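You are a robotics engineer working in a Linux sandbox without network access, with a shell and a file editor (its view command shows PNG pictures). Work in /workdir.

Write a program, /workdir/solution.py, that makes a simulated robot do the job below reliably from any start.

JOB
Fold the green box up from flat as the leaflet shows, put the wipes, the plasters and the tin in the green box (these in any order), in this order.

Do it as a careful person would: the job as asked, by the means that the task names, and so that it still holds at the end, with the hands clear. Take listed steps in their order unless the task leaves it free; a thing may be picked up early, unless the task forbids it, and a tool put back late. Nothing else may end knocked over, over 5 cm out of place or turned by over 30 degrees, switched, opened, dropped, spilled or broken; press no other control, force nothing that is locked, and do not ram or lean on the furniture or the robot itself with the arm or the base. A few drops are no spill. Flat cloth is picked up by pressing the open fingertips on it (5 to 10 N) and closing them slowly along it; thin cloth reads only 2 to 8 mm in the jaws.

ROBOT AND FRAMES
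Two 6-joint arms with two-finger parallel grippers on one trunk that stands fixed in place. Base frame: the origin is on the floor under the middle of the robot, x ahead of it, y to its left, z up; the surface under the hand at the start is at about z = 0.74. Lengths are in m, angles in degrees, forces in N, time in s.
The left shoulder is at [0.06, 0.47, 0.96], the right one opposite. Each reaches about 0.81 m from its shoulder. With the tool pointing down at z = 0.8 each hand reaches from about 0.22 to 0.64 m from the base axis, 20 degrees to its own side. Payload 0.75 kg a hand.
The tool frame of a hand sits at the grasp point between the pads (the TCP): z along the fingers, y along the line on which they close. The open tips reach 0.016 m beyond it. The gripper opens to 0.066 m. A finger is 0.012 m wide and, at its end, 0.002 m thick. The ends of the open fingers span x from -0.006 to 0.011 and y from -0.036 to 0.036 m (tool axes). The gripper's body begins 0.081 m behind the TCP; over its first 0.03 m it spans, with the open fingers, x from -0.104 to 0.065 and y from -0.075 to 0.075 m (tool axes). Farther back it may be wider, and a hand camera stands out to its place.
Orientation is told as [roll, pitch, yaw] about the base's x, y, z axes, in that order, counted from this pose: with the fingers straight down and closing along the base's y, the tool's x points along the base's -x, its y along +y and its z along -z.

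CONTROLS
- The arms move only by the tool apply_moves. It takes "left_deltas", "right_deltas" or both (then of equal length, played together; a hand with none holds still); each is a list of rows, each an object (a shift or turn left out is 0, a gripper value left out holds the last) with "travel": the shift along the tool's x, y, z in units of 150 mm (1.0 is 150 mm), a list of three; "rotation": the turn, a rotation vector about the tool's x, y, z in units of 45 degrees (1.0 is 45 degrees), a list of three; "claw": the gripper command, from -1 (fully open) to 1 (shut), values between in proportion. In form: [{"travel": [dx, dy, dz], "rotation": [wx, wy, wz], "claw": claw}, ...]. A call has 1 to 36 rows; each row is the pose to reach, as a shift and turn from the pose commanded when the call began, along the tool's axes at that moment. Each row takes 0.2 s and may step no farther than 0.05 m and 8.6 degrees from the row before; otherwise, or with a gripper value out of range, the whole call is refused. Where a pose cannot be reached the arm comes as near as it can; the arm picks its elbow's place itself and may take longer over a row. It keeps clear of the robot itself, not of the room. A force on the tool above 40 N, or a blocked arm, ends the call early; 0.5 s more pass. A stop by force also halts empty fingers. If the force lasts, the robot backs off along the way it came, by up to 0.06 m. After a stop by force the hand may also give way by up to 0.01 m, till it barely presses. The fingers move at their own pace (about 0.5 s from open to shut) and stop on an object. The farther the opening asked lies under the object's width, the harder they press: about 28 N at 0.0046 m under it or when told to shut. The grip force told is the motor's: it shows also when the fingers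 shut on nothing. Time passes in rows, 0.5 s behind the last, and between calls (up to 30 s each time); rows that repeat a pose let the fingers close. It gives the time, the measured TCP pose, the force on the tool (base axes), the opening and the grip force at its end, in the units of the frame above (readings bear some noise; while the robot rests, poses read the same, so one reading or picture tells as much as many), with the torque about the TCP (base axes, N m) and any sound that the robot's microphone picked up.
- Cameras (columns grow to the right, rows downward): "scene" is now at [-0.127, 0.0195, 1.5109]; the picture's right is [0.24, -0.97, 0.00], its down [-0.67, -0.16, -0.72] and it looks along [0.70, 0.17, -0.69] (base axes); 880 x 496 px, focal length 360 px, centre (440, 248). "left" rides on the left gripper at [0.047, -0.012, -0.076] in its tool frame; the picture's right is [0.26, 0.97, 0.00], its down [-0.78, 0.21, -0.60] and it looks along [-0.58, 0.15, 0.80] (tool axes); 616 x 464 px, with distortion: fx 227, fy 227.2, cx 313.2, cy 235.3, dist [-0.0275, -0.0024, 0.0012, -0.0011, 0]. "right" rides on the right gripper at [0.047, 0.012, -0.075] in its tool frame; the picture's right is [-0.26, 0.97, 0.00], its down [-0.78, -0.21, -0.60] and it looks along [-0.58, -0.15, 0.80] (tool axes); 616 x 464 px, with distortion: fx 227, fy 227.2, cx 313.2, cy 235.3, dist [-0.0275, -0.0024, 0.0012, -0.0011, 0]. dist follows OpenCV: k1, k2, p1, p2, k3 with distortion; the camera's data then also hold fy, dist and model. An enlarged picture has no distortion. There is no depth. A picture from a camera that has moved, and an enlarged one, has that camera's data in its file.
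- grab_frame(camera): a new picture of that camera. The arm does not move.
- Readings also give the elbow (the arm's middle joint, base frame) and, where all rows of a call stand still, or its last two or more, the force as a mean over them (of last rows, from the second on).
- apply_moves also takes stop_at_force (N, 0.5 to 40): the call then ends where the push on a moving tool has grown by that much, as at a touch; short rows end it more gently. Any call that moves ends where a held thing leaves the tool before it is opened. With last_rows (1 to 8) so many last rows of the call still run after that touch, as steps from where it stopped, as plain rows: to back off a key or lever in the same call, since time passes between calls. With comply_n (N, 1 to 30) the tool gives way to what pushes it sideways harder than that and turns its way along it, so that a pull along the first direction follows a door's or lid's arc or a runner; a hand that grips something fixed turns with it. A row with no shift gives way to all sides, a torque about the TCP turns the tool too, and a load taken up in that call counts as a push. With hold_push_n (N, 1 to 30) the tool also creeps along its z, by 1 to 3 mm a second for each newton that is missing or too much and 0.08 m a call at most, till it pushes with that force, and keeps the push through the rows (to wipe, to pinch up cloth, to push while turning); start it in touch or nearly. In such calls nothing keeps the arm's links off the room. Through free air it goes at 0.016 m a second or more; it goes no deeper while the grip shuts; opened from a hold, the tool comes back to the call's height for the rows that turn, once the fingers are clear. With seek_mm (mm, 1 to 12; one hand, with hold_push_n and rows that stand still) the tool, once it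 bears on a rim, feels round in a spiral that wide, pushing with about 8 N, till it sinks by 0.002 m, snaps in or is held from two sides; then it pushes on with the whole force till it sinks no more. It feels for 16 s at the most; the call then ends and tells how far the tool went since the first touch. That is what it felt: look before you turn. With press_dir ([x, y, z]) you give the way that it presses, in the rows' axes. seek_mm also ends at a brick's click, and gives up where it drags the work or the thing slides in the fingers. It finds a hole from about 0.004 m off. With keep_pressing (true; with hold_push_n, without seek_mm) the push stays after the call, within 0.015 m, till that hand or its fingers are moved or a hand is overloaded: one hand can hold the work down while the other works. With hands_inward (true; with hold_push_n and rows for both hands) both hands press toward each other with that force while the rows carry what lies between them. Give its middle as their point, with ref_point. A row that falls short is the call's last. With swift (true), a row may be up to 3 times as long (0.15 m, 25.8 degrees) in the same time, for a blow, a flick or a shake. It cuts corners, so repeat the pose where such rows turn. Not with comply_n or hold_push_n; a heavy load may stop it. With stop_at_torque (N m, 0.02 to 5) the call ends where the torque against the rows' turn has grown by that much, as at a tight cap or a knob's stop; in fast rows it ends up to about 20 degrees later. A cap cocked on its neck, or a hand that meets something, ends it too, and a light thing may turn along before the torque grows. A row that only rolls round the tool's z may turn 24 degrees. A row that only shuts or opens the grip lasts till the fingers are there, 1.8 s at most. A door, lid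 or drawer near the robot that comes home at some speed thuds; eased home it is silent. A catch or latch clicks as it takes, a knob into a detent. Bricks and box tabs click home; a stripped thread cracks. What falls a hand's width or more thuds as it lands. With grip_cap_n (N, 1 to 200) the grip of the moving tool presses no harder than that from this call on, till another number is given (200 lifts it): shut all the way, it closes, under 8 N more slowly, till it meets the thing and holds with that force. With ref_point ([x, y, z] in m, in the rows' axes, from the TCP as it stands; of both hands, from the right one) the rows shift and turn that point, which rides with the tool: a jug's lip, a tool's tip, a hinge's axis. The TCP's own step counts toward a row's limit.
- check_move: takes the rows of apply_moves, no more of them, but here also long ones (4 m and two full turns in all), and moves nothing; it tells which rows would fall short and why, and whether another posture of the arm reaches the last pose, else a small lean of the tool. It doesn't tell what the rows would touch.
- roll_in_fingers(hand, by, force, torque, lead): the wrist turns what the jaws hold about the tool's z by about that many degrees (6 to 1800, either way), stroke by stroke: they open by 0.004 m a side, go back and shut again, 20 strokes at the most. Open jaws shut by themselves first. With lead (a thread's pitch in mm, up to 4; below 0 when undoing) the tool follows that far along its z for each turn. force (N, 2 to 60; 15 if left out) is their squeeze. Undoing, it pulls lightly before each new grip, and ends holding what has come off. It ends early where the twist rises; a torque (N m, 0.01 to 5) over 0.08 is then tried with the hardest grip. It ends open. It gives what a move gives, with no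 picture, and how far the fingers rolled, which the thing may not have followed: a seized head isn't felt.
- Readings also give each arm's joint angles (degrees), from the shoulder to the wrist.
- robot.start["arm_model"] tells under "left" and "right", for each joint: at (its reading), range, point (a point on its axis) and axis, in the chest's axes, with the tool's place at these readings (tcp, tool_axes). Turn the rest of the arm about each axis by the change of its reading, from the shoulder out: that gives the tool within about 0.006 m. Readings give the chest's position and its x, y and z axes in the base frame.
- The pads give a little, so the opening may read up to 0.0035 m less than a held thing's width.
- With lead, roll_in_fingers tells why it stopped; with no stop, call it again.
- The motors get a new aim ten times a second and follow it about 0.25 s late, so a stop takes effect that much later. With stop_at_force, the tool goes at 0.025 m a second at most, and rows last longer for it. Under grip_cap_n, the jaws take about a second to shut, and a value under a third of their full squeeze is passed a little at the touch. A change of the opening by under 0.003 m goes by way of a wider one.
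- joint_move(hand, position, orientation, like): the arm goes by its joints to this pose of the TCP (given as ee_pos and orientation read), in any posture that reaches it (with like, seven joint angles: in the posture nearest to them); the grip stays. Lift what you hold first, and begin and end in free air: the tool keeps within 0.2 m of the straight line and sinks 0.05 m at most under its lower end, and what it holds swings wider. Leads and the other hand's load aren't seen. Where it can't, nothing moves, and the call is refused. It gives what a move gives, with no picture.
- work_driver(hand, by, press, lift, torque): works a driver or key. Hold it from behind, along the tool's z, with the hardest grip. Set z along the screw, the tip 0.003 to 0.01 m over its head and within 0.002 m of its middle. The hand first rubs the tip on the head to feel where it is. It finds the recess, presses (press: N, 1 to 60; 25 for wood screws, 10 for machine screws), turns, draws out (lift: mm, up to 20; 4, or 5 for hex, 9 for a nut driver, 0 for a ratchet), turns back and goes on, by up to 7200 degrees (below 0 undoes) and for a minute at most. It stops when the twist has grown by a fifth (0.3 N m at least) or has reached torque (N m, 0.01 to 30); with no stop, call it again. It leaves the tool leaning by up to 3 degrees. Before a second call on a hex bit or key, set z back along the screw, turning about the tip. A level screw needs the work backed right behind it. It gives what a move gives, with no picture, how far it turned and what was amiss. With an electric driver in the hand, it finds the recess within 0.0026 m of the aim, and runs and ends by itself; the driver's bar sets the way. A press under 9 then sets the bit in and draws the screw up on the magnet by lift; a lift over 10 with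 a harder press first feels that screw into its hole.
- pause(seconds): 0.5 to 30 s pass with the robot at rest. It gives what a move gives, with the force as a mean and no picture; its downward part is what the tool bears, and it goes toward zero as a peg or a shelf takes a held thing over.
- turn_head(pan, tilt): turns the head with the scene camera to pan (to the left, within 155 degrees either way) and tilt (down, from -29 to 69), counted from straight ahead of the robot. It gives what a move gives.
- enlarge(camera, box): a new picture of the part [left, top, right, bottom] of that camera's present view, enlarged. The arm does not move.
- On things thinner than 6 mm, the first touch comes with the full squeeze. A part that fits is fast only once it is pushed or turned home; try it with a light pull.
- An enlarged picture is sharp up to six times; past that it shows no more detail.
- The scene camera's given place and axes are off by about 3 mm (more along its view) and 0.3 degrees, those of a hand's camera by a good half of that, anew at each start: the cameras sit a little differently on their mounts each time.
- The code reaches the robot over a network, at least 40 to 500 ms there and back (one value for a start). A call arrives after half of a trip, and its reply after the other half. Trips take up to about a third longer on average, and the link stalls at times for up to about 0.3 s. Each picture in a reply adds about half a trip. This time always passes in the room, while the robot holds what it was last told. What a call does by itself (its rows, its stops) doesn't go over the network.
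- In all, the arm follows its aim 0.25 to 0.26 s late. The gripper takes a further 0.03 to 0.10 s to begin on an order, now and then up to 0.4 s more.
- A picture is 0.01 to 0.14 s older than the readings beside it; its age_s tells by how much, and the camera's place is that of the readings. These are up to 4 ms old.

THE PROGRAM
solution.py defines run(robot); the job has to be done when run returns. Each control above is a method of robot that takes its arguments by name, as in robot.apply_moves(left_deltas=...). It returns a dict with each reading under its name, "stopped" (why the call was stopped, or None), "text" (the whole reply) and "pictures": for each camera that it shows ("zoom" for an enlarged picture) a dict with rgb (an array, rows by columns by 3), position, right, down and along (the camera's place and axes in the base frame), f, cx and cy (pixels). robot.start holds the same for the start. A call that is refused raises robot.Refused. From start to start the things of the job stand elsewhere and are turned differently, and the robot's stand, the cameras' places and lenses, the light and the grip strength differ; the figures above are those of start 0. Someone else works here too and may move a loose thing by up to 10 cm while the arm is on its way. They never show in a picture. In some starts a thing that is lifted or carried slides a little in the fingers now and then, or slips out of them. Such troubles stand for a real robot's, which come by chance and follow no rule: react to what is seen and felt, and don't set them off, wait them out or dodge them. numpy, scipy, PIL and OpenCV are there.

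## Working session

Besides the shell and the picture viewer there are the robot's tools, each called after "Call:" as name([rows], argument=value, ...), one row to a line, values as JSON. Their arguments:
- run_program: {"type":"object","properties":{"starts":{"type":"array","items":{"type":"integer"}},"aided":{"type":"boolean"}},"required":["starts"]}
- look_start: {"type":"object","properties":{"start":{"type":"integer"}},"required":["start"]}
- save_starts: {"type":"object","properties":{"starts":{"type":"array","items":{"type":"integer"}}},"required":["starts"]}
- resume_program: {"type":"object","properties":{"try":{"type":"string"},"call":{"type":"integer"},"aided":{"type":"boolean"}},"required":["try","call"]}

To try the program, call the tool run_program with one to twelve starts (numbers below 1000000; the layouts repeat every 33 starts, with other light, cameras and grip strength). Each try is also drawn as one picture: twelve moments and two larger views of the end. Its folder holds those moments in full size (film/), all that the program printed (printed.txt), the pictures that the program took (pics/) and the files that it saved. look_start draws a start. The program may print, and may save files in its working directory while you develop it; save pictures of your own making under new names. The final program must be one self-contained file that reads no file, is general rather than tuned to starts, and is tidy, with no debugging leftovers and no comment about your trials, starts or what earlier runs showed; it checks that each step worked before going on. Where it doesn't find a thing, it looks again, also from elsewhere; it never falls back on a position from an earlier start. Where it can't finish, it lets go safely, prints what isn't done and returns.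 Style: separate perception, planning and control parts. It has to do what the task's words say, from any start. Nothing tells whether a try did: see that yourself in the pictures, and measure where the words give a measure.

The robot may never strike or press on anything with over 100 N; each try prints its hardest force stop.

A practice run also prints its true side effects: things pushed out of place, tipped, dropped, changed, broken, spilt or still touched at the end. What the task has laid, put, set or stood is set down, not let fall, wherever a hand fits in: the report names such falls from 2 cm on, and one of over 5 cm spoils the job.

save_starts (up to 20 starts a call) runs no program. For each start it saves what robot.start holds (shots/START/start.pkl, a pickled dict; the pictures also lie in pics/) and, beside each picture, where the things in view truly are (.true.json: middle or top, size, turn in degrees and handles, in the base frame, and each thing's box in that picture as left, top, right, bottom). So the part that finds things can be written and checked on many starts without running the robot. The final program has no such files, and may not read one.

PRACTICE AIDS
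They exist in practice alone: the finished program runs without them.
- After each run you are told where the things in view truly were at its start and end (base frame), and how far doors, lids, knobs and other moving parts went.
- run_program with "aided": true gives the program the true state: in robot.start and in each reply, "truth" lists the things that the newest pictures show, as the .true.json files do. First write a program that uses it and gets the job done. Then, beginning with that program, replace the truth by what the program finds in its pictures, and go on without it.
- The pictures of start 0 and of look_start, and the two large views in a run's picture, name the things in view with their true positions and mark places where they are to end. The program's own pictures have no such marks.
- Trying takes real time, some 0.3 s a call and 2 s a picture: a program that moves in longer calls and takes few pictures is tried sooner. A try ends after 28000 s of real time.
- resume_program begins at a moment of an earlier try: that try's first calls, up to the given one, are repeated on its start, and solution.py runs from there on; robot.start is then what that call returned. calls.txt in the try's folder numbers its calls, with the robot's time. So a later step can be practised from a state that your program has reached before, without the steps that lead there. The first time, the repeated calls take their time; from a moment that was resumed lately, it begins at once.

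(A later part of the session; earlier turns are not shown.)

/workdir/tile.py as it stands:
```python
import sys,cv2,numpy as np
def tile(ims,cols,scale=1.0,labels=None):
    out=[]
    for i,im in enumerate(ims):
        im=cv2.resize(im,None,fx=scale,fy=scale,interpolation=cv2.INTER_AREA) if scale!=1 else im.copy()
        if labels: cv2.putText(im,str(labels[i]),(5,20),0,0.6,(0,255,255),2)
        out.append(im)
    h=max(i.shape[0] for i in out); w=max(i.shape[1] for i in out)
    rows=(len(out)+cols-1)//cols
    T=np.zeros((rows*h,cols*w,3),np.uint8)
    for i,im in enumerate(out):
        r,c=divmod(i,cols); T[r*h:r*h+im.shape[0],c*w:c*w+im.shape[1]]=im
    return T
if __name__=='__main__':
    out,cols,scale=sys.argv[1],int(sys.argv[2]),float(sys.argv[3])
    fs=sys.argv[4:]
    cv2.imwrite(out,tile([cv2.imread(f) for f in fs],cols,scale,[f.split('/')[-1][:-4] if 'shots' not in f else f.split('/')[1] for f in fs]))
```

```bash
cd /workdir && cat kin.py ctl.py dev.py
```

```text
import numpy as np
import cv2
from scipy.spatial.transform import Rotation

X, Y, Z = np.eye(3)
R_DOWN = np.diag([-1.0, 1.0, -1.0])
SHOULDER = {"left": np.array([0.06, 0.47, 0.96]), "right": np.array([0.06, -0.47, 0.96])}
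SENSE = {"left": -1, "right": 1}
UPPER_ARM, FOREARM, HAND = np.array([0.06, 0.0, 0.3]), 0.3, 0.2
FLANGE_TO_TOOL = np.array([[0.0, 0, 1], [0, 1, 0], [-1, 0, 0]])


def unit(v):
    return np.asarray(v, float) / np.linalg.norm(v)


def turn(vec):
    """Rotation matrix of a rotation vector in degrees."""
    return cv2.Rodrigues(np.radians(np.asarray(vec, float)))[0]


def rot(axis, deg):
    return turn(unit(axis) * deg)


def rotvec(R):
    return Rotation.from_matrix(R).as_rotvec(degrees=True)


def rpy(roll, pitch, yaw):
    return rot(Z, yaw) @ rot(Y, pitch) @ rot(X, roll) @ R_DOWN


def chain(hand, q):
    """Tool pose for six joint angles, with each joint's axis and a point on it."""
    s, p = SENSE[hand], SHOULDER[hand]
    R, axes, points = np.eye(3), [], []
    links = (None, UPPER_ARM, FOREARM * X, None, None, HAND * X)
    for axis, angle, link in zip((s * Z, Y, Y, s * X, Y, s * X), q - np.array([0, 0, 90, 0, 0, 0]), links):
        axes.append(R @ axis)
        points.append(p)
        R = R @ turn(axis * angle)
        if link is not None:
            p = p + R @ link
    return p, R @ FLANGE_TO_TOOL, np.array(axes), np.array(points)


def joints_for(hand, p, R):
    """Joint angles (elbow up, wrist bent down) of a tool pose, or None if it is too far."""
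    s, upper = SENSE[hand], np.linalg.norm(UPPER_ARM)
    w = p - HAND * R[:, 2] - SHOULDER[hand]
    r, d = np.hypot(w[0], w[1]), np.linalg.norm(w)
    if not 0.05 < d < upper + FOREARM:
        return None
    yaw = np.degrees(np.arctan2(w[1], w[0]))
    rise = np.arctan2(w[2], r) + np.arccos((upper ** 2 + d * d - FOREARM ** 2) / (2 * upper * d))
    fore = np.degrees(np.arctan2(w[2] - upper * np.sin(rise), r - upper * np.cos(rise)))
    shoulder = 90 - np.degrees(np.arctan2(UPPER_ARM[0], UPPER_ARM[2]) + rise)
    W = (rot(Z, yaw) @ rot(Y, -fore)).T @ R @ FLANGE_TO_TOOL.T
    a, b, c = np.degrees([np.arctan2(W[1, 0], -W[2, 0]), np.arccos(np.clip(W[0, 0], -1, 1)), np.arctan2(W[0, 1], W[0, 2])])
    return np.array([s * yaw, shoulder, 90 - shoulder - fore, s * a, b, s * c])
import re
from vis import *
TIP = 0.016
TIP_SIDE = 0.004
FULL_OPEN = 0.066


class Interrupted(Exception):
    """A motion ended early or could not be made."""


class SagModel:
    """Learns how far the soft joints rest from their aims: an offset, a load term and friction."""

    def __init__(self, hand):
        self.hand, self.slack = hand, np.zeros(6)
        self.weights = np.r_[np.zeros(6), 0, 0.13, 0.14, 0.45, 0.3, 0, np.ones(6)]
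        self.C = np.diag(np.r_[[0.15] * 6, 0, 0.03, 0.05, 0.2, 0.2, 0, [0.25] * 6] ** 2)

    def loads(self, q):
        """Gravity torques, friction bands and the fingertips' Jacobian (mm and degrees)."""
        p, R, axes, points = chain(self.hand, q)
        masses = (((points[1] + points[2]) / 2, 0.8, 1), ((points[2] + points[3]) / 2, 0.9, 2), (p - 0.125 * R[:, 2], 1.0, 5))
        torque = sum(9.8 * m * (np.cross(c - points, -Z) * axes).sum(1) * (np.arange(6) <= last) for c, m, last in masses)
        band = np.array([0.13, 0.13 + 0.08 * abs(torque[1]), 0.4, 0.2, 0.22, 0.17])
        return torque, band, np.r_[np.cross(axes, p + TIP * R[:, 2] - points).T * RAD * 1000, axes.T]

    def aim(self, q, push):
        """The aim that brings the joints to q; push tells which way each is moving."""
        torque, band, _ = self.loads(q)
        offset, load, friction = self.weights.reshape(3, 6)
        return q - offset - load * torque + friction * band * push

    def advance(self, before, after):
        self.slack = np.clip(self.slack + (after - before) / self.loads(after)[1], -1, 1)

    def learn(self, aim, p, R):
        torque, band, J = self.loads(aim)
        p0, R0 = chain(self.hand, aim)[:2]
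        H = np.c_[J, J * torque, -J * band * self.slack]
        miss = np.r_[(p + TIP * R[:, 2] - p0 - TIP * R0[:, 2]) * 1000, rotvec(R @ R0.T)] - H @ self.weights
        if np.linalg.norm(miss[:3]) > 15:
            return miss
        self.C[:6, :6] += np.diag([0.06, 0.05, 0.05, 0.06, 0.06, 0.06]) ** 2
        K = self.C @ H.T @ np.linalg.inv(H @ self.C @ H.T + np.diag([0.7, 0.7, 0.8, 0.4, 0.4, 0.4]) ** 2)
        self.weights, self.C = self.weights + K @ miss, self.C - K @ H @ self.C
        return miss


class Arm:
    """Moves one hand through true poses; a waypoint is (position, axes, opening or None)."""

    def __init__(self, rig, hand):
        self.rig, self.hand, self.sag = rig, hand, SagModel(hand)
        self.aim = self.goal = None
        self.push, self.opening = np.zeros(6), FULL_OPEN

    def told(self, name):
        return self.rig.readings[f"{self.hand}_{name}"]

    @property
    def reading(self):
        return np.array(self.told("ee_pos")), rpy(*self.told("orientation")), np.delete(self.told("joint angles"), 2)

    @property
    def pose(self):
        return self.rig.belief.true_tool(self.hand, self.reading)[:2]

    @property
    def width(self):
        return self.told("gripper_width")

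    def joints(self, p, R):
        found = self.rig.belief.as_read(self.hand, np.array(p, float), R)
        if found is None:
            raise Interrupted("out of reach")
        return found[2]

    def take_over(self):
        """Makes the robot's commanded pose a known one."""
        position, orientation = self.told("ee_pos"), self.told("orientation")
        self.rig.call("joint_move", hand=self.hand, position=position, orientation=orientation,
                      like=self.told("joint angles"))
        self.aim, self.goal = (np.array(position), rpy(*orientation)), self.pose

    def follow(self, way, step=0.025, loaded=False, bearing=False, **options):
        """Goes along straight pieces; loaded: the hand touches something, bearing: it presses down."""
        rows, (p0, R0) = [], self.goal
        for p, R, opening in way:
            w = rotvec(R0.T @ R)
            n = int(max(1, np.ceil(np.linalg.norm(p - p0) / step), np.ceil(np.linalg.norm(w) / 6)))
            rows += [(self.joints(p0 + (p - p0) * t, R0 @ turn(w * t)), opening) for t in np.arange(1, n + 1) / n]
            p0, R0 = p, R
        self.goal = p0, R0
        self.play(rows, loaded or bearing, bearing, options)

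    def go(self, p, R, opening=None, **options):
        self.follow([(p, R, opening)], **options)

    def swing(self, p, R, opening=None):
        """Goes to a pose by turning all joints evenly."""
        q0, q1 = self.joints(*self.goal), self.joints(p, R)
        n = 1
        while True:
            qs = np.linspace(q0, q1, n + 1)
            poses = [chain(self.hand, q) for q in qs]
            if all(np.linalg.norm(a[0] - b[0]) < 0.035 and np.linalg.norm(rotvec(a[1].T @ b[1])) < 6.8 for a, b in zip(poses, poses[1:])):
                break
            n += 1 + n // 6
        self.goal = p, R
        self.play([(q, opening) for q in qs[1:]], False, False, {})

    def settle(self, within=0.001, tries=2):
        for _ in range(tries):
            (p, R), (p0, R0) = self.pose, self.goal
            if np.linalg.norm(p + TIP * R[:, 2] - p0 - TIP * R0[:, 2]) < within:
                return
            self.go(*self.goal)

    def play(self, rows, loaded, bearing, options):
        last, aims = joints_for(self.hand, *self.reading[:2]), []
        last = self.reading[2] if last is None else last
        for q, opening in rows:
            self.push, last = np.clip(self.push + (q - last) / 0.1, -1, 1), q
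            if bearing:
                rise = self.sag.loads(q)[2][2]
                self.push = np.where(np.abs(rise) > 2, -np.sign(rise), self.push)
            if opening is not None and (abs(opening - self.opening) > 0.0031 or opening in (0, FULL_OPEN)):
                self.opening = opening
            aims.append((self.sag.aim(q, self.push), self.opening))
        done = 0
        while done < len(aims):
            done += self.send(aims[done:done + 36], options, loaded)
        if not loaded:
            self.miss = self.sag.learn(aims[-1][0], *self.reading[:2])

    def send(self, aims, options, loaded):
        """Plays up to 36 aims and returns how many of them are done."""
        (p0, R0), rows, before = self.aim, [], joints_for(self.hand, *self.aim)
        for q, opening in aims:
            p, R = chain(self.hand, q)[:2]
            rows.append({"travel": list(R0.T @ (p - p0) / 0.15), "rotation": list(rotvec(R0.T @ R) / 45),
                         "claw": float(np.clip(1 - 2 * opening / FULL_OPEN, -1, 1))})
            self.sag.advance(q if before is None else before, q)
            before = q
        reply = self.rig.call("apply_moves", **{self.hand + "_deltas": rows}, **options)
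        self.aim = p, R
        if reply["stopped"]:
            self.aim = self.reading[:2]
            if loaded and "left the tool" in reply["stopped"]:
                row = re.search(r"row (\d+)", reply["stopped"])
                return max(1, int(row.group(1)) - 1) if row else len(aims)
            self.goal = self.pose
            raise Interrupted(reply["stopped"])
        short = [key for key in reply if "reach" in key]
        if short:
            self.take_over()
            raise Interrupted(f"{short[0]}: {reply[short[0]]}")
        return len(aims)

    def grip(self, opening, force=200):
        """Opens or shuts the jaws with the arm at rest."""
        self.opening = opening
        row = {"claw": float(np.clip(1 - 2 * opening / FULL_OPEN, -1, 1))}
        if self.rig.call("apply_moves", **{self.hand + "_deltas": [row]}, grip_cap_n=force)["stopped"]:
            self.aim = self.reading[:2]
        return self.width


class Rig:
    """The robot with its latest readings, its two arms and the belief about where things are."""

    def __init__(self, robot):
        self.robot, self.readings, self.belief = robot, robot.start, Estimator()
        self.arms = {hand: Arm(self, hand) for hand in SHOULDER}

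    def call(self, name, **arguments):
        reply = getattr(self.robot, name)(**arguments)
        if "left_ee_pos" in reply:
            self.readings = reply
        return reply

    def picture(self, camera):
        data = self.call("grab_frame", camera=camera)["pictures"][camera]
        if camera == "scene":
            self.overview = Picture(data, camera)
            return self.overview
        return Picture(data, camera, self.arms[camera].reading)

    def close_up(self, point, half):
        """An enlarged picture from the scene camera around a point."""
        u, v = self.overview.project(np.array(point))
        rows, columns = self.overview.light.shape
        wide = half * columns / rows
        u, v = np.clip(u, wide, columns - wide), np.clip(v, half, rows - half)
        box = [int(u - wide), int(v - half), int(u + wide), int(v + half)]
        return Picture(self.call("enlarge", camera="scene", box=box)["pictures"]["zoom"], "scene")
"""dev harness: truth, logs, resume"""
import os,pickle,traceback
from ctl import *
import ctl
from tile import tile
np.set_printoptions(precision=4,suppress=True,linewidth=200,legacy='1.25')
SHORT={'front wall':'F','back wall':'B','left front ear':'LF','right front ear':'RF','left back ear':'LB','right back ear':'RB','left outer wall':'Lo','left wall top':'Lt','left inner wall':'Li','right outer wall':'Ro','right wall top':'Rt','right inner wall':'Ri'}
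class Spy:
    def __init__(s,robot):
        s.robot=robot; s.start=robot.start; s.Refused=robot.Refused; s.T={}; s.calls=0; s.ims=[]; s.labs=[]; s.state=None; s.seen=[]; s.note(robot.start); s.extra=''; s.fresh={}
    def note(s,o):
        s.seen=[t['name'] for t in o.get('truth',[])]
        for t in o.get('truth',[]): s.T[t['name']]=t
    def dump(s):
        if s.state is None: return
        os.makedirs('st',exist_ok=True)
        pickle.dump((s.state(),s.T),open('st/%d.pkl'%s.calls,'wb'))
    def __getattr__(s,name):
        f=getattr(s.robot,name)
        def call(**kw):
            s.dump(); o=f(**kw); s.calls+=1; s.note(o)
            if 'left_ee_pos' in o:
                s.time=o['time']
                e=[(k,v) for k,v in o.items() if not k.startswith(('left','right','chest','head','stops so')) and k not in('text','time','stopped','truth','pictures')]
                if e: print('  !!',s.calls,str(e)[:200])
            return o
        return call
    def box(s):
        t=s.T['green box']; x=np.r_[t['centre'][:2],TABLE_Z+CARD/2,0,0,t['yaw'],np.zeros(12)]
        for k,v in SHORT.items():
            if 'green box '+k in s.T: x[6+HINGES.index(v)]=s.T['green box '+k]['now']
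        return Box(x)
    def truth(s):
        b=s.T.get('green box')
        if b is None: return ''
        return '| %s %s t%s '%(b['centre'],b['yaw'],b['tilt'])+' '.join('%s=%g'%(v,s.T['green box '+k]['now']) for k,v in SHORT.items() if 'green box '+k in s.seen and abs(s.T['green box '+k]['now'])>0.5)
    def keep(s,pic,lab='',box=None):
        im=draw(pic,box) if box is not None else np.ascontiguousarray(pic.rgb[...,::-1])
        if im.shape[1]>700: im=im[16:480,132:748]
        s.ims.append(im); s.labs.append('%d %s'%(s.calls,lab))
    def sheet(s,cols=4,scale=0.6):
        if s.ims:
            im=tile(s.ims,cols,scale,s.labs); cv2.imwrite('/workdir/v/a.png',im); cv2.imwrite('sheet.png',im)
def rig_state(g):
    return dict(belief=g.belief,arms={h:{k:v for k,v in a.__dict__.items() if k!='rig'} for h,a in g.arms.items()},readings={k:v for k,v in g.readings.items() if k!='pictures'})
def make(robot,run=None,call=None,old=False):
    spy=Spy(robot); g=Rig(spy)
    if run:
        d=pickle.load(open('/workdir/runs/%s/'%run+(old if isinstance(old,str) else 'st/%d.pkl'%call),'rb')); spy.calls=call
        if old: g.belief=d['est']; spy.T=d['T']; g.readings=d['o']; g.arms['left'].opening=d['o']['left_gripper_width']
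        else:
            d,spy.T=d; g.belief=d['belief']; g.readings=d['readings']
            for h,a in d['arms'].items(): g.arms[h].__dict__.update(a); g.arms[h].goal=g.arms[h].pose
        g.picture('scene')
    spy.state=lambda:rig_state(g)
    if old or not run: g.arms['left'].take_over()
    return spy,g
def snap(g,lab,hand='left',half=60):
    s=g.robot; s.keep(g.close_up(s.box().p+[0,0,.03],half),lab)
    if hand: s.keep(g.picture(hand),lab)
def lerp(a,b,n): return [tuple(np.array(a,float)+(np.array(b)-np.array(a))*(i+1)/n) for i in range(n)]
def frame(z,y):
    z=unit(z); y=unit(y-z*(y@z)); return np.c_[np.cross(y,z),y,z]
def report(g,m,lab=''):
    s=g.robot; b=s.box(); arm=g.arms['left']; sx=-1 if m=='L' else 1; u=b.R[:,0]*sx; O=b.point('base',[sx*0.0983,0,0]); p,R=arm.pose; w=arm.width
    y=R[:,1]*np.sign(R[:,1]@u); out=''
    for nm,k in (('A',-1),('B',1)):
        q=p+R[:,2]*TIP+R[:,0]*0.004+k*y*w/2; pi,Ri=b.frames[m+'i']; l=Ri.T@(q-pi)
        out+=' %s(%.0f,%.0f r%.0f h%.1f)'%(nm,(q-O)@u*1000,(q-O)[2]*1000,l[0]*sx*1000-163.2,-l[2]*1000)
    e=(p-arm.goal[0])*1000; t=s.T['green box']
    print(s.calls,lab,out,'e %.1f %.1f'%(e@u,e[2]),'w%.1f g%.0f'%(w*1000,arm.told('grip_force')),'Fz',arm.told('wrist_force')[2],'oti',*[b.angle[m+k] for k in 'oti'],'ear',b.angle[m+'F'],'FB',b.angle['F'],b.angle['B'],'c',t['centre'],t['yaw'],t['tilt'])
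```

```bash
cd /workdir && cat ex4.py ex3.py solution.py
```

```text
from dev import *
from ex3 import best_flip
def polar(r,a): return r*np.array([np.cos(a*RAD),np.sin(a*RAD)])
class Section:
    def __init__(s,b,name,along=0):
        k={'F':-Y,'B':Y,'L':-X,'R':X}[name]; s.u=b.R@k; s.axis=np.cross(s.u,Z)
        s.O=b.point('base',k*(0.0615 if name in 'FB' else 0.0983))+s.axis*along/1000; s.Rv=frame(-Z,s.u)
    def hold(s,side,x,z,roll,w):
        Q=rot(s.axis,roll); R=Q@s.Rv
        return s.O+s.u*x/1000+Z*z/1000-side*Q@s.u*w/2000-R[:,2]*TIP-R[:,0]*TIP_SIDE,R,w/1000
    def choose(s,*rolls):
        if best_flip([s.hold(0,0,30,a,0)[:2] for a in rolls]): s.Rv=s.Rv@rot(Z,180)
        return s
    def seg(s,side,*keys,jaws=True):
        way=[]
        for a,c in zip(keys,keys[1:]):
            k=int(max(1,abs(c[3]-a[3])//4,np.ceil(abs(c[2]-a[2])/5),np.ceil(np.hypot(c[0]-a[0],c[1]-a[1])/5)))
            way+=[s.hold(side,*v) for v in lerp(a,c,k)]
        return way if jaws else [(p,R,None) for p,R,_ in way]
def lg(g,*ns):
    b=g.robot.box(); a=g.arms['left']
    return '/'.join('%g'%b.angle[n] for n in ns)+'|%.1f/%.0f/%.0f'%(a.width*1000,a.told('grip_force'),a.told('wrist_force')[2])
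def approach(arm,p,R,w,back=0.06):
    arm.swing(p-R[:,2]*back,R,w); arm.go(p,R); arm.settle()
def up(arm,dz=0.08,w=None):
    p,R=arm.goal; arm.go(p+Z*dz,R,w)
def look(g): g.close_up(g.robot.box().p,60); return g.robot.box()
def pinch(g,n,top,first,D=3,d=8,cap=20,r0=-2.5):
    arm=g.arms['left']; S=Section(g.robot.box(),n).choose(0,top)
    if first: approach(arm,*S.hold(-1,-D,6,r0,66))
    else: arm.go(*S.hold(-1,-D,6,r0,66)); arm.settle()
    arm.go(*S.hold(-1,-D,1.4-d,r0,66),bearing=True)
    arm.follow([(*S.hold(-1,-D,1.4-d,r0,60)[:2],0.045)],bearing=True,grip_cap_n=cap); L=[lg(g,n)]; w=max(arm.width*1000,56)
    arm.follow([(*S.hold(-1,-D,1.4-d,x,w)[:2],None) for x in np.linspace(r0,top,15)[1:]],bearing=True); L.append(lg(g,n))
    arm.follow([(*S.hold(-1,-D,5,top,w)[:2],None),S.hold(-1,-D,8,top,66),S.hold(-1,-D,8,top,66)],loaded=True)
    print(g.robot.calls,'pinch',' '.join(L),'->',lg(g,n))
def close_up(g,n,D=8,d=3,top=30):
    arm=g.arms['left']; S=Section(g.robot.box(),n).choose(0,top); z=1.4-d
    arm.follow([S.hold(-1,-D,6,0,66),S.hold(-1,-D,z,1,66)],bearing=True)
    arm.follow(S.seg(-1,(-D,z,1,66),(-D,z,5,30),(-D,z,top,8)),bearing=True,grip_cap_n=20); L=lg(g,n)
    arm.follow([S.hold(-1,-D,4,top,8)]+S.seg(-1,(-D,4,top,8),(-D,7,0,48)),loaded=True)
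    print(g.robot.calls,'close',L,'->',g.robot.truth())
def overbend(g,n,top=170,lean=44,r=45):
    arm=g.arms['left']; b=g.robot.box(); a0=b.angle[n]; S=Section(b,n).choose(a0-90,0,lean); o='F' if n=='B' else 'B'
    approach(arm,*S.hold(0,*polar(r,a0),a0-90,30),back=0.05); arm.grip(0,8); L=[lg(g,n)]
    face=lambda a:polar(r,a)+polar(1.4,a-90)
    way=[S.hold(0,*polar(r,a),a-90,0) for a in np.linspace(a0,90+lean,16)[1:]]
    arm.follow(way+S.seg(1,(*face(90+lean),lean,2.8),(*face(156),lean-3,7.5),jaws=False),loaded=True); L.append(lg(g,n,o))
    first=S.hold(1,*face(157),lean-5,14)
    arm.follow([(*first[:2],None),S.hold(1,*face(158),lean-8,18)]+S.seg(1,(*face(158),lean-8,18),(*face(163),20,18),(*face(top),10,18)),loaded=True); L.append(lg(g,n,o))
    arm.follow(S.seg(1,*[(*face(a),10,18) for a in np.linspace(top,85,7)]),loaded=True); L.append(lg(g,n,o))
    up(arm,0.05)
    print(g.robot.calls,'over',' '.join(L),'->',g.robot.truth())
def grasp_pose(b,n,local,down,flip=None,**angles):
    b=b.with_angles(**angles); p,R=b.frames[n]; Q=frame(R@np.array(down,float),R[:,2])
    if flip: Q=Q@rot(Z,180)
    return b.point(n,local)-Q[:,0]*0.004,Q
def ear(g,n,top=155,r=0.039,depth=0.002):
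    arm=g.arms['left']; b=g.robot.box(); sy=-1 if n[1]=='F' else 1; sx=-1 if n[0]=='L' else 1; a0=b.angle[n]
    P=lambda a,f=0:grasp_pose(b,n,[sx*(0.095+r),sy*(0.114-depth),0],[0,-sy,0],f,**{n:a})
    f=best_flip([P(a) for a in np.linspace(a0,top,5)])
    approach(arm,*P(a0,f),0.024,back=0.05); arm.grip(0); L=[lg(g,n,n[1])]
    arm.follow([(*P(x,f),None) for x in np.linspace(a0,top,28)[1:]],loaded=True); L.append(lg(g,n,n[1])+' y%g'%g.robot.box().yaw)
    rest=0.58*top-6.5
    arm.follow([(*P(x,f),None) for x in np.linspace(top,rest,14)[1:]],loaded=True); L.append(lg(g,n,n[1]))
    arm.grip(0.024); up(arm,0.05)
    print(g.robot.calls,'ear',' '.join(L),'->',g.robot.truth())
def wall_grasp(b,n,x,r,pitch,f):
    sy=-1 if n=='F' else 1
    R=grasp_pose(b,n,[0,0,0],[np.sin(np.radians(pitch)),-sy*np.cos(np.radians(pitch)),0],f)[1]
    return b.point(n,[x,sy*(0.0615+r),0])-R[:,2]*TIP-R[:,0]*0.004,R
def slide(g,n,x,y,yaw):
    arm=g.arms['left']; b=g.robot.box()
    def P(t,f=0):
        v=b.x.copy(); v[[0,1,5]]+=t*(np.array([x,y,yaw])-v[[0,1,5]]); return wall_grasp(Box(v),n,0,0.03,0,f)
    f=best_flip([P(t) for t in (0,.5,1)])
    approach(arm,*P(0,f),0.03,back=0.05); arm.grip(0)
    arm.follow([(*P(t,f),None) for t in np.linspace(0,1,16)[1:]],loaded=True)
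    arm.grip(0.03); up(arm,0.06); print(g.robot.calls,'slide',g.robot.truth())
def drag(g,x,y,yaw,d=0.003):
    arm=g.arms['left']; b=g.robot.box(); R=frame(-Z,b.R[:,1]); top=b.p+Z*(CARD/2+TIP)
    R=R@rot(Z,180*best_flip([(top,R),(top,rot(Z,yaw-b.yaw)@R)]))
    approach(arm,top+Z*0.005,R,0.066); arm.go(top-Z*d,R,bearing=True); p=np.r_[x,y,top[2]]
    arm.follow([(top+(p-top)*t-Z*d,rot(Z,(yaw-b.yaw)*t)@R,None) for t in np.linspace(0,1,20)[1:]],bearing=True); print(lg(g,'F')); up(arm,0.03); print(g.robot.calls,'drag',g.robot.truth())
def tip_fold(g,m,n,top=100,pitch=40,x=0.02,lift=0.002):
    arm=g.arms['left']; b=g.robot.box(); sx=-1 if m=='L' else 1; O=b.point('base',[sx*0.0983,0,0]); axis=b.R[:,1]*sx
    def P(a,f=0):
        p,R=wall_grasp(b,n,sx*x,0.022,sx*pitch,f); Q=rot(axis,a)
        return O+Q@(p-O)+Z*lift*min(1,a/20),Q@R
    f=best_flip([P(a) for a in np.linspace(0,top,6)])
    approach(arm,*P(0,f),0.03,back=0.07); arm.grip(0)
    arm.follow([(*P(x,f),None) for x in np.linspace(0,top,22)[1:]],loaded=True); L=lg(g,m+'o','F','B')
    arm.follow([(*P(x,f),None) for x in np.linspace(top,0,20)[1:]],loaded=True)
    arm.grip(0.03); p,R=arm.goal; arm.go(p-R[:,2]*0.08,R); print(g.robot.calls,'tipfold',L,g.robot.truth())
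def long_wall(g,n):
    for k in range(4):
        if look(g).angle[n]>29: break
        if g.robot.box().angle[n]<10: pinch(g,n,42,k==0)
        else: pinch(g,n,45,k==0,D=5,d=5,cap=12)
    close_up(g,n); up(g.arms['left'],0.08); look(g); overbend(g,n)
from dev import *
def best_flip(poses):
    c=[]
    for f in (0,1):
        qs=[joints_for('left',p,R@rot(Z,180*f)) for p,R in poses]
        if any(q is None for q in qs): c.append(999); continue
        qs=np.array(qs); c.append(np.abs(qs[:,5]).max()+(500 if np.abs(np.diff(qs[:,5])).max()>180 else 0))
    return int(np.argmin(c))
def tuck4(g,m,lean=42,r=29,cap=8,snaps=()):
    arm=g.arms['left']; b=g.robot.box(); sx=-1 if m=='L' else 1; a0=sum(b.angle[m+k] for k in 'oti')
    u=b.R[:,0]*sx; axis=np.cross(u,Z); O=b.point('base',[sx*0.0983,0,0])
    def tip(psi):
        o=min(90,b.angle[m+'o']+(psi-a0)*0.55); t=min(48,(psi-o)*0.55); d=lambda a:np.array([np.cos(a*RAD),np.sin(a*RAD)])
        return 58*d(o)+6.9*d(o+t)+r*d(psi)
    Rv=frame(-Z,u)
    def hold(side,x,z,roll,w):
        Q=rot(axis,roll); R=Q@Rv
        return O+u*x/1000+Z*z/1000-side*Q@u*w/2000-R[:,2]*TIP-R[:,0]*TIP_SIDE,R,w/1000
    if best_flip([hold(0,*tip(a),min(a-90,lean),0)[:2] for a in (a0,90,160)]): Rv=Rv@rot(Z,180)
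    def seg(side,*keys):
        way=[]
        for a,c in zip(keys,keys[1:]):
            k=int(max(2,abs(c[3]-a[3])//4,abs(c[2]-a[2])//5,np.hypot(c[0]-a[0],c[1]-a[1])//4))
            way+=[hold(side,*v) for v in lerp(a,c,k)]
        return way
    def run(lab,way,**kw):
        arm.follow(way,loaded=True,**kw); report(g,m,lab)
        if lab in snaps: snap(g,lab)
    p,R,_=hold(0,*tip(a0),a0-90,0)
    arm.swing(p-R[:,2]*0.06,R,0.03); arm.go(p,R); arm.settle(); report(g,m,'at')
    arm.grip(0,cap); report(g,m,'grasp')
    run('up',[hold(0,*tip(a),min(a-90,lean),0) for a in np.linspace(a0,150,20)[1:]])
    x,z=tip(150); arm.opening=0.004
    run('cock',seg(1,(x+1,z+1,lean,7.5),(-35,69,lean,24)))
    run('held',seg(1,(-35,69,lean,24),(-35,69,15,40),(-35,69,-27,40)))
    run('closed',seg(1,(-35,69,-27,40),(-35,69,-27,3)))
    run('open',seg(-1,(-38,69,-27,3),(-38,69,0,3),(-38,69,0,60)))
    run('over',seg(-1,(-38,69,0,60),(-38,69,-26,60),(-38,68,-28,46)))
    keys=[]
    for psi,roll in ((180,-26),(200,-20),(220,-14),(240,-8),(255,-3)):
        x,z=-8+32*np.cos(psi*RAD),62+32*np.sin(psi*RAD); keys.append((x,z,roll,(2.5-x)/np.cos(roll*RAD)))
    run('down',seg(-1,(-38,68,-28,46),*keys[:3]),grip_cap_n=12)
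    run('down2',seg(-1,*keys[2:]))
    p,R,_=hold(0,-3.5,29,0,0)
    run('mid',[(p,R,None)]); arm.grip(0,12); report(g,m,'shut'); snap(g,'shut')
    for dz in (0.003,0.006,0.009): run('push%g'%dz,[(p-Z*dz,R,0)])
    arm.grip(0); report(g,m,'hard')
    run('free',[(p-Z*0.004,R,0.03)])
    run('free2',[(p,R,0.06)])
    run('end',[(p+Z*0.08,R,0.06)])
import os,sys
sys.path.insert(0,"/workdir")
from ex4 import *
def run(robot):
    spy,g=make(robot,'034_start9',45); arm=g.arms['left']
    try:
        up(arm); look(g); overbend(g,'B')
        look(g); slide(g,'B',0.40,0.26,-75)
        long_wall(g,'F')
        look(g); slide(g,'F',0.39,0.27,-100)
        snap(g,'walls')
        for n in ('RF','LF','RB','LB'): look(g); ear(g,n)
        snap(g,'ears')
    except Interrupted as e: print('INT',str(e)[:100]); snap(g,'int')
    finally: spy.dump(); spy.sheet(2,1)
```

```bash
cd /workdir && cat vis.py && sed -n 1,134p lib.py | grep -n "def calibrate" -A 32
```

```text
from kin import *
TABLE_Z = 0.74
CARD = 0.0028


class Picture:
    """A camera picture with its lens; place (p, R) is filled in by the estimator."""

    def __init__(self, data, source, reading=None):
        self.source, self.reading, self.rgb = source, reading, data["rgb"]
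        self.told_p = np.array(data["position"], float)
        self.told_R = Rotation.from_matrix(np.array([data["right"], data["down"], data["along"]]).T).as_matrix()
        self.p, self.R = self.told_p, self.told_R
        self.f = np.array([data["f"], data.get("fy", data["f"])])
        self.c = np.array([data["cx"], data["cy"]]) - 0.5
        self.k = np.array(data.get("dist", np.zeros(5)), float)
        image = self.rgb.astype(np.float32)
        self.light = image.mean(2)
        r, g, b = cv2.split(cv2.GaussianBlur(image, (0, 0), 0.8))
        self.green = (((g - np.maximum(r, (r + b) / 2)) > 0.075 * (r + g + b + 20)) & (g > b)).astype(np.float32)

    def local(self, P):
        return (P - self.p) @ self.R

    def project(self, P):
        Q = self.local(P)
        z = np.maximum(Q[..., 2], 0.01)
        x, y, k = Q[..., 0] / z, Q[..., 1] / z, self.k
        r2 = np.minimum(x * x + y * y, 4.0)
        g = 1 + k[0] * r2 + k[1] * r2 * r2
        return np.stack([x * g + 2 * k[2] * x * y + k[3] * (r2 + 2 * x * x),
                         y * g + k[2] * (r2 + 2 * y * y) + 2 * k[3] * x * y], -1) * self.f + self.c

    def ahead(self, P, spread=1.8):
        Q = self.local(P)
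        return (Q[..., 2] > 0.015) & (np.hypot(Q[..., 0], Q[..., 1]) < spread * Q[..., 2])

    def holds(self, uv, margin=3):
        h, w = self.light.shape
        return (uv[..., 0] > margin) & (uv[..., 0] < w - 1 - margin) & (uv[..., 1] > margin) & (uv[..., 1] < h - 1 - margin)

    def on_plane(self, uv, z):
        K = np.array([[self.f[0], 0, self.c[0]], [0, self.f[1], self.c[1]], [0, 0, 1]])
        xy = cv2.undistortPointsIter(np.array(uv, float).reshape(-1, 1, 2), K, self.k, None, None, (3, 30, 1e-9))[:, 0]
        rays = np.c_[xy, np.ones(len(xy))] @ self.R.T
        return self.p + rays * ((z - self.p[2]) / rays[:, 2:])


def sample(image, uv):
    return cv2.remap(image, uv[..., 0].astype(np.float32), uv[..., 1].astype(np.float32), cv2.INTER_LINEAR)


def build_panels():
    P = {"base": dict(parent=None, poly=[(98.3, -61.5), (98.3, 61.5), (-98.3, 61.5), (-98.3, -61.5)])}
    for sy, n in ((-1, "F"), (1, "B")):
        P[n] = dict(parent="base", pivot=(0, 61.5 * sy), axis=(sy, 0, 0), poly=[(95, 61.5 * sy), (95, 119.5 * sy), (-95, 119.5 * sy), (-95, 61.5 * sy)])
        for sx, m in ((-1, "L"), (1, "R")):
            P[m + n] = dict(parent=n, pivot=(95 * sx, 0), axis=(0, -sx, 0), poly=[(x * sx, y * sy) for x, y in [(95, 64), (149, 65), (152, 67.6), (152, 102.2), (127, 115.5), (95, 117.3)]])
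    for sx, m in ((-1, "L"), (1, "R")):
        for n, par, x0, x1, y0, y1 in (("o", "base", 98.3, 156.3, 63, 63), ("t", m + "o", 156.3, 163.2, 59, 58.7), ("i", m + "t", 163.2, 219.2, 58.7, 56.3)):
            P[m + n] = dict(parent=par, pivot=(x0 * sx, 0), axis=(0, -sx, 0), poly=[(x0 * sx, -y0), (x1 * sx, -y1), (x1 * sx, y1), (x0 * sx, y0)])
    for n, p in P.items():
        poly = np.array(p["poly"]) / 1000
        if np.sum(poly[:, 0] * np.roll(poly[:, 1], -1) - poly[:, 1] * np.roll(poly[:, 0], -1)) < 0:
            poly = poly[::-1]
        pts, tan = [], []
        for a, b in zip(poly, np.roll(poly, -1, 0)):
            L = np.linalg.norm(b - a)
            k = max(1, int(L / 0.006))
            pts += [a + (b - a) * (i + 0.5) / k for i in range(k)]
            tan += [(b - a) / L] * k
        p["poly"], p["pts"], p["tan"] = (np.c_[np.array(a), np.zeros(len(a))] for a in (poly, pts, tan))
        p["line"] = [n] + (P[p["parent"]]["line"] if p["parent"] else [])
        if p["parent"]:
            p["pivot"], p["axis"] = np.r_[p["pivot"], 0] / 1000, np.array(p["axis"], float)
    return P


PANELS = build_panels()
HINGES = [n for n in PANELS if n != "base"]
MOVES_WITH = np.array([[h in p["line"] for h in HINGES] for p in PANELS.values()], float)


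class Box:
    """Pose of the blank (x, y, z, two tilts, yaw) and the angles of its creases."""

    def __init__(self, x):
        self.x = np.array(x, float)
        self.p, self.yaw = self.x[:3], self.x[5]
        self.R = turn([self.x[3], self.x[4], 0]) @ rot(Z, self.yaw)
        self.angle = dict(zip(HINGES, self.x[6:]))
        self.frames = {"base": (self.p, self.R)}
        for n in HINGES:
            d = PANELS[n]
            (p, R), H = self.frames[d["parent"]], rot(d["axis"], self.angle[n])
            self.frames[n] = (p + R @ (d["pivot"] - H @ d["pivot"]), R @ H)

    def point(self, panel, local):
        p, R = self.frames[panel]
        return np.asarray(local) @ R.T + p

    def place(self, index, local):
        p, R = (np.array([f[i] for f in self.frames.values()]) for i in (0, 1))
        return p[index] + np.einsum("nij,nj->ni", R[index], local)

    def with_angles(self, **angles):
        return Box(np.r_[self.x[:6], [angles.get(n, self.angle[n]) for n in HINGES]])


def silhouette(box, pic):
    mask = np.zeros(pic.light.shape, np.uint8)
    for n, (p, R) in box.frames.items():
        W = box.point(n, np.r_[PANELS[n]["pts"], PANELS[n]["poly"]])
        W = np.r_[W + R[:, 2] * CARD / 2, W - R[:, 2] * CARD / 2]
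        W = W[pic.ahead(W, 2.4)]
        if len(W) > 2:
            cv2.fillConvexPoly(mask, cv2.convexHull(np.round(pic.project(W) * 8).astype(np.int32)), 1, cv2.LINE_8, 3)
    return mask


def outline(box, pic):
    """Model points on the silhouette: panel index, point in the blank, pixel, outward normal."""
    mask, out = silhouette(box, pic).astype(np.float32), []
    for k, (n, (p, R)) in enumerate(box.frames.items()):
        L, T = PANELS[n]["pts"], PANELS[n]["tan"]
        P = box.point(n, L)
        uv = pic.project(P)
        t = pic.project(P + T @ R.T * 1e-3) - uv
        nr = np.c_[t[:, 1], -t[:, 0]] / (np.linalg.norm(t, axis=1, keepdims=True) + 1e-9)
        nr *= np.where(((pic.project(P + np.cross(T, Z) @ R.T * 1e-3) - uv) * nr).sum(1) < 0, -1, 1)[:, None]
        face = np.where(((pic.project(P + R[:, 2] * 1e-3) - uv) * nr).sum(1) < 0, -1, 1)
        L = L + np.outer(face, Z) * CARD / 2
        P = box.point(n, L)
        uv = pic.project(P)
        ok = pic.ahead(P) & pic.holds(uv) & (sample(mask, uv[:, None] + nr[:, None] * np.array([[2.0], [3.5], [6]])).max(1) < 0.3)
        out.append(np.c_[np.full(len(L), k), L, uv, nr][ok])
    o = np.concatenate(out)
    return o[:, 0].astype(int), o[:, 1:4], o[:, 4:6], o[:, 6:8]


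def find_edges(pic, uv, nr, reach):
    """Offset along each normal of the nearest step from green card to a lighter ground."""
    m = 5
    s = np.arange(-reach - m, reach + m + 1)
    S = uv[:, None] + nr[:, None] * s[:, None]
    G, L, inside = sample(pic.green, S), sample(pic.light, S), pic.holds(S, 0)

    def w(A, k):
        return A[:, m + k:len(s) - m + k]

    before, step, after = w(L, 0) - w(L, -2), w(L, 1) - w(L, -1), w(L, 2) - w(L, 0)
    ok = (step >= after) & (step > before) & (step > 8) & w(inside, 4) & w(inside, -4) & (w(L, 3) > 1.25 * w(L, -3))
    ok &= (np.maximum.reduce([w(G, -2), w(G, -3), w(G, -5)]) > 0.5) & (w(G, 2) + w(G, 3) + w(G, 4) < 0.5)
    cost = np.where(ok, np.abs(s[m:-m]), 1e3)
    i, j = np.arange(len(uv)), cost.argmin(1)
    a, b, c = before[i, j], step[i, j], after[i, j]
    return s[m:-m][j] + np.clip(0.5 * (a - c) / np.minimum(a - 2 * b + c, -1e-3), -1, 1), cost[i, j] < 1e3


ARM_SPREAD = [0.5, 0.6, 0.6, 2.5, 2.5, 2.5] + [0.006] * 3 + [0.3] * 3
MOUNT_SPREAD = [0.002] * 3 + [0.25] * 3
SCENE_SPREAD = [0.003, 0.003, 0.006, 0.3, 0.3, 0.3]
SHOT_SPREAD = np.array([0.0005] * 3 + [0.12] * 3)
BOX = slice(0, 18)
ARM = {"left": slice(18, 30), "right": slice(30, 42)}
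MOUNT = {"left": slice(42, 48), "right": slice(48, 54), "scene": slice(54, 60)}
RAD = np.pi / 180


class Estimator:
    """One Gaussian belief over the box, the arms' joint offsets and the cameras' mounts."""

    def __init__(self):
        spread = np.r_[np.ones(18), ARM_SPREAD, ARM_SPREAD, MOUNT_SPREAD, MOUNT_SPREAD, SCENE_SPREAD]
        self.x, self.C = np.zeros(60), np.diag(spread ** 2)

    @property
    def box(self):
        return Box(self.x[BOX])

    def reset(self, index, value, spread):
        self.x[index] = value
        self.C[index, :] = 0
        self.C[:, index] = 0
        self.C[index, index] = np.square(spread)

    def loosen(self, shift=0.0, yaw=0.0, tilt=0.0, **angles):
        spread = np.r_[shift, shift, tilt * 0.002, tilt, tilt, yaw, [angles.get(n, 0) for n in HINGES]]
        self.C[BOX, BOX] += np.diag(spread ** 2)

    def expect(self, spread, **angles):
        for n, a in angles.items():
            self.reset(6 + HINGES.index(n), a, spread)

    def true_tool(self, hand, reading, x=None):
        """True tool pose for a reading (position, axes, joints), with the joints' axes."""
        e, (p, R, q) = (self.x if x is None else x)[ARM[hand]], reading
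        p0, R0 = chain(hand, q)[:2]
        p1, R1, axes, points = chain(hand, q + e[:6])
        B, s = turn(e[9:]), SHOULDER[hand]
        return s + e[6:9] + B @ (p1 + p - p0 - s), B @ R1 @ R0.T @ R, axes, points + e[6:9]

    def as_read(self, hand, p, R):
        """The pose and joints that the arm reads when its tool is truly at (p, R), or None."""
        e, s = self.x[ARM[hand]], SHOULDER[hand]
        B = turn(e[9:]).T
        q = joints_for(hand, s + B @ (p - s - e[6:9]), B @ R)
        return None if q is None else (*chain(hand, q - e[:6])[:2], q - e[:6])

    def locate(self, pic, x=None, shot=np.zeros(6)):
        """Sets the picture's true place; returns the motions (column, turn, pivot, shift) it depends on."""
        x = self.x if x is None else x
        p, R, motions, none = pic.told_p, pic.told_R, [], np.zeros(3)
        if pic.source != "scene":
            tp, tR, axes, points = self.true_tool(pic.source, pic.reading, x)
            D, first = tR @ pic.reading[1].T, ARM[pic.source].start
            p, R = tp + D @ (p - pic.reading[0]), D @ R
            motions += [(first + i, axes[i], points[i], none) for i in range(6)]
            motions += [(first + 6 + i, none, none, e) for i, e in enumerate((X, Y, Z))]
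            motions += [(first + 9 + i, e, points[0], none) for i, e in enumerate((X, Y, Z))]
        m, first = x[MOUNT[pic.source]] + shot, MOUNT[pic.source].start
        pic.p, pic.R = p + R @ m[:3], R @ turn(m[3:])
        motions += [(first + i, none, none, R[:, i]) for i in range(3)]
        return motions + [(first + 3 + i, R[:, i], pic.p, none) for i in range(3)]

    def linearise(self, pic, x, shot, index, local, nr):
        """Projected model points and the derivatives of their offsets along the normals."""
        box, motions = Box(x[BOX]), self.locate(pic, x, shot)
        P = box.place(index, local)
        uv = pic.project(P)
        g = np.stack([((pic.project(P + e * 1e-5) - uv) * nr).sum(1) / 1e-5 for e in (X, Y, Z)], 1)
        moment, J = np.cross(P, g), np.zeros((len(P), len(x)))

        def rate(axis, pivot):
            return (moment @ axis + g @ np.cross(pivot, axis)) * RAD

        J[:, :3] = g
        for i, axis in enumerate((X, Y, box.R[:, 2])):
            J[:, 3 + i] = rate(axis, box.p)
        for i, n in enumerate(HINGES):
            J[:, 6 + i] = MOVES_WITH[index, i] * rate(box.frames[n][1] @ PANELS[n]["axis"], box.point(n, PANELS[n]["pivot"]))
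        for column, axis, pivot, shift in motions:
            J[:, column] = -rate(axis, pivot) - g @ shift
        return uv, J

    def fit(self, pics, reaches=(30, 30, 20, 12, 8, 4, 3, 3), commit=True):
        """Aligns the model's outline with the pictures; returns the matched points per picture."""
        n, k = len(self.x), len(pics)
        prior, state = np.r_[self.x, np.zeros(6 * k)], np.r_[self.x, np.zeros(6 * k)]
        C = np.diag(np.r_[np.zeros(n), np.tile(SHOT_SPREAD, k)] ** 2)
        C[:n, :n] = self.C
        info = np.linalg.inv(C)
        for reach in reaches:
            matches = []
            for i, pic in enumerate(pics):
                self.locate(pic, state[:n], state[n + 6 * i:n + 6 * i + 6])
                index, local, uv, nr = outline(Box(state[BOX]), pic)
                if len(index):
                    d, ok = find_edges(pic, uv, nr, reach)
                    matches.append((i, index[ok], local[ok], (uv + nr * d[:, None])[ok], nr[ok]))
            for _ in range(3):
                H, b, good = info.copy(), info @ (state - prior), [0] * k
                for i, index, local, target, nr in matches:
                    own = slice(n + 6 * i, n + 6 * i + 6)
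                    uv, J = self.linearise(pics[i], state[:n], state[own], index, local, nr)
                    J = np.c_[J, np.zeros((len(J), 6 * k))]
                    J[:, own] = J[:, MOUNT[pics[i].source]]
                    r, scale = ((uv - target) * nr).sum(1), max(0.8, reach / 4)
                    w = 1 / (scale ** 2 + r ** 2) / 2
                    H, b = H + J.T @ (J * w[:, None]), b + J.T @ (w * r)
                    good[i] = int((np.abs(r) < 1.5).sum())
                state = state - np.linalg.solve(H, b)
        if commit:
            self.x, self.C = state[:n], np.linalg.inv(H)[:n, :n]
        return good


def draw(pic, box, scale=1):
    im = np.ascontiguousarray(cv2.resize(pic.rgb[..., ::-1], None, fx=scale, fy=scale))
    idx, L, uv, nr = outline(box, pic)
    if len(idx):
        d, ok = find_edges(pic, uv, nr, 3)
        for u, o in zip(uv, ok):
            cv2.circle(im, tuple(np.round((u + .5) * scale - .5).astype(int)), 1, (255, 0, 255) if o else (0, 0, 255), -1)
    return im
101:def calibrate(g,hands=('left',)):
102-    b=g.T['green box']; c=np.r_[b['centre'][:2],TABLE_Z+CARD/2]
103-    g.est.reset(np.arange(18),np.r_[c,0,0,b['yaw'],np.zeros(12)],np.r_[3e-4,3e-4,1e-4,.02,.02,.3,[.05]*12])
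104-    for h in hands:
105-        sh=SHOULDER[h]; az=np.degrees(np.arctan2(c[1]-sh[1],c[0]-sh[0])); pics=[]; k=1 if h=='left' else -1
106-        far=np.linalg.norm((c-sh)[:2]); lean=np.clip((far-0.5)*200,0,50); back=rot(Z,az)@X*max(0.02,far-0.58)
107-        for dz,roll,pitch,spin in((.17,0,5,0),(.12,25,-10,70),(.12,-25,-10,-70),(.14,0,-20,20)):
108-            R=rot(Z,az)@rot(X,roll)@rot(Y,pitch-lean)@rot(Z,spin)@R_DOWN
109-            g.free(h,c+[0,0,dz]-back,R,claw=-1,quiet=True); pics.append(g.grab(h))
110-            if len(pics)==1:
111-                e=Estimator(); e.x=g.est.x.copy(); e.C=g.est.C.copy(); g.est.fit(pics,reaches=(40,40,25,12,8,4,3))
112-            else: print(g.est.fit(pics[-1:]))
113-        print('calib',h,g.est.x[ARM[h]],g.est.x[MOUNT[h]])
114-
115-class Jaw:
116-    """Anchor finger A and pushing finger B in the plane across a crease. O on crease at floor level, u outward."""
117-    def __init__(s,g,h,O,u,flip=None,pitch=0):
118-        s.g,s.h,s.O,s.u=g,h,np.array(O),unit(u); s.axis=np.cross(s.u,Z)
119-        R=frame(-Z,s.u); s.R=pick(h,s.O,R) if flip is None else (R@rot(Z,180) if flip else R)
120-        s.R=rot(s.u,pitch)@s.R
121-    def pose(s,D,roll,w,press):
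122-        Q=rot(s.axis,roll); R=Q@s.R
123-        return s.O-s.u*D+Q@s.u*w/2-R[:,2]*TIP-R[:,0]*0.004-Z*press,R
124-    def run(s,way,**kw):
125-        return s.g.path(s.h,[(*s.pose(*a),claw_for(a[2])) for a in way],**kw)
126-def truth_box(g):
127-    b=g.T['green box']; x=g.est.x
128-    x[0:2]=b['centre'][:2]; x[5]=b['yaw']
129-    for k,v in SHORT.items():
130-        if 'green box '+k in g.T: x[6+HINGES.index(v)]=g.T['green box '+k]['now']
131-    return g.est.box
132-def ang(g,n):
133-    return g.T['green box '+[k for k,v in SHORT.items() if v==n][0]]['now']
```

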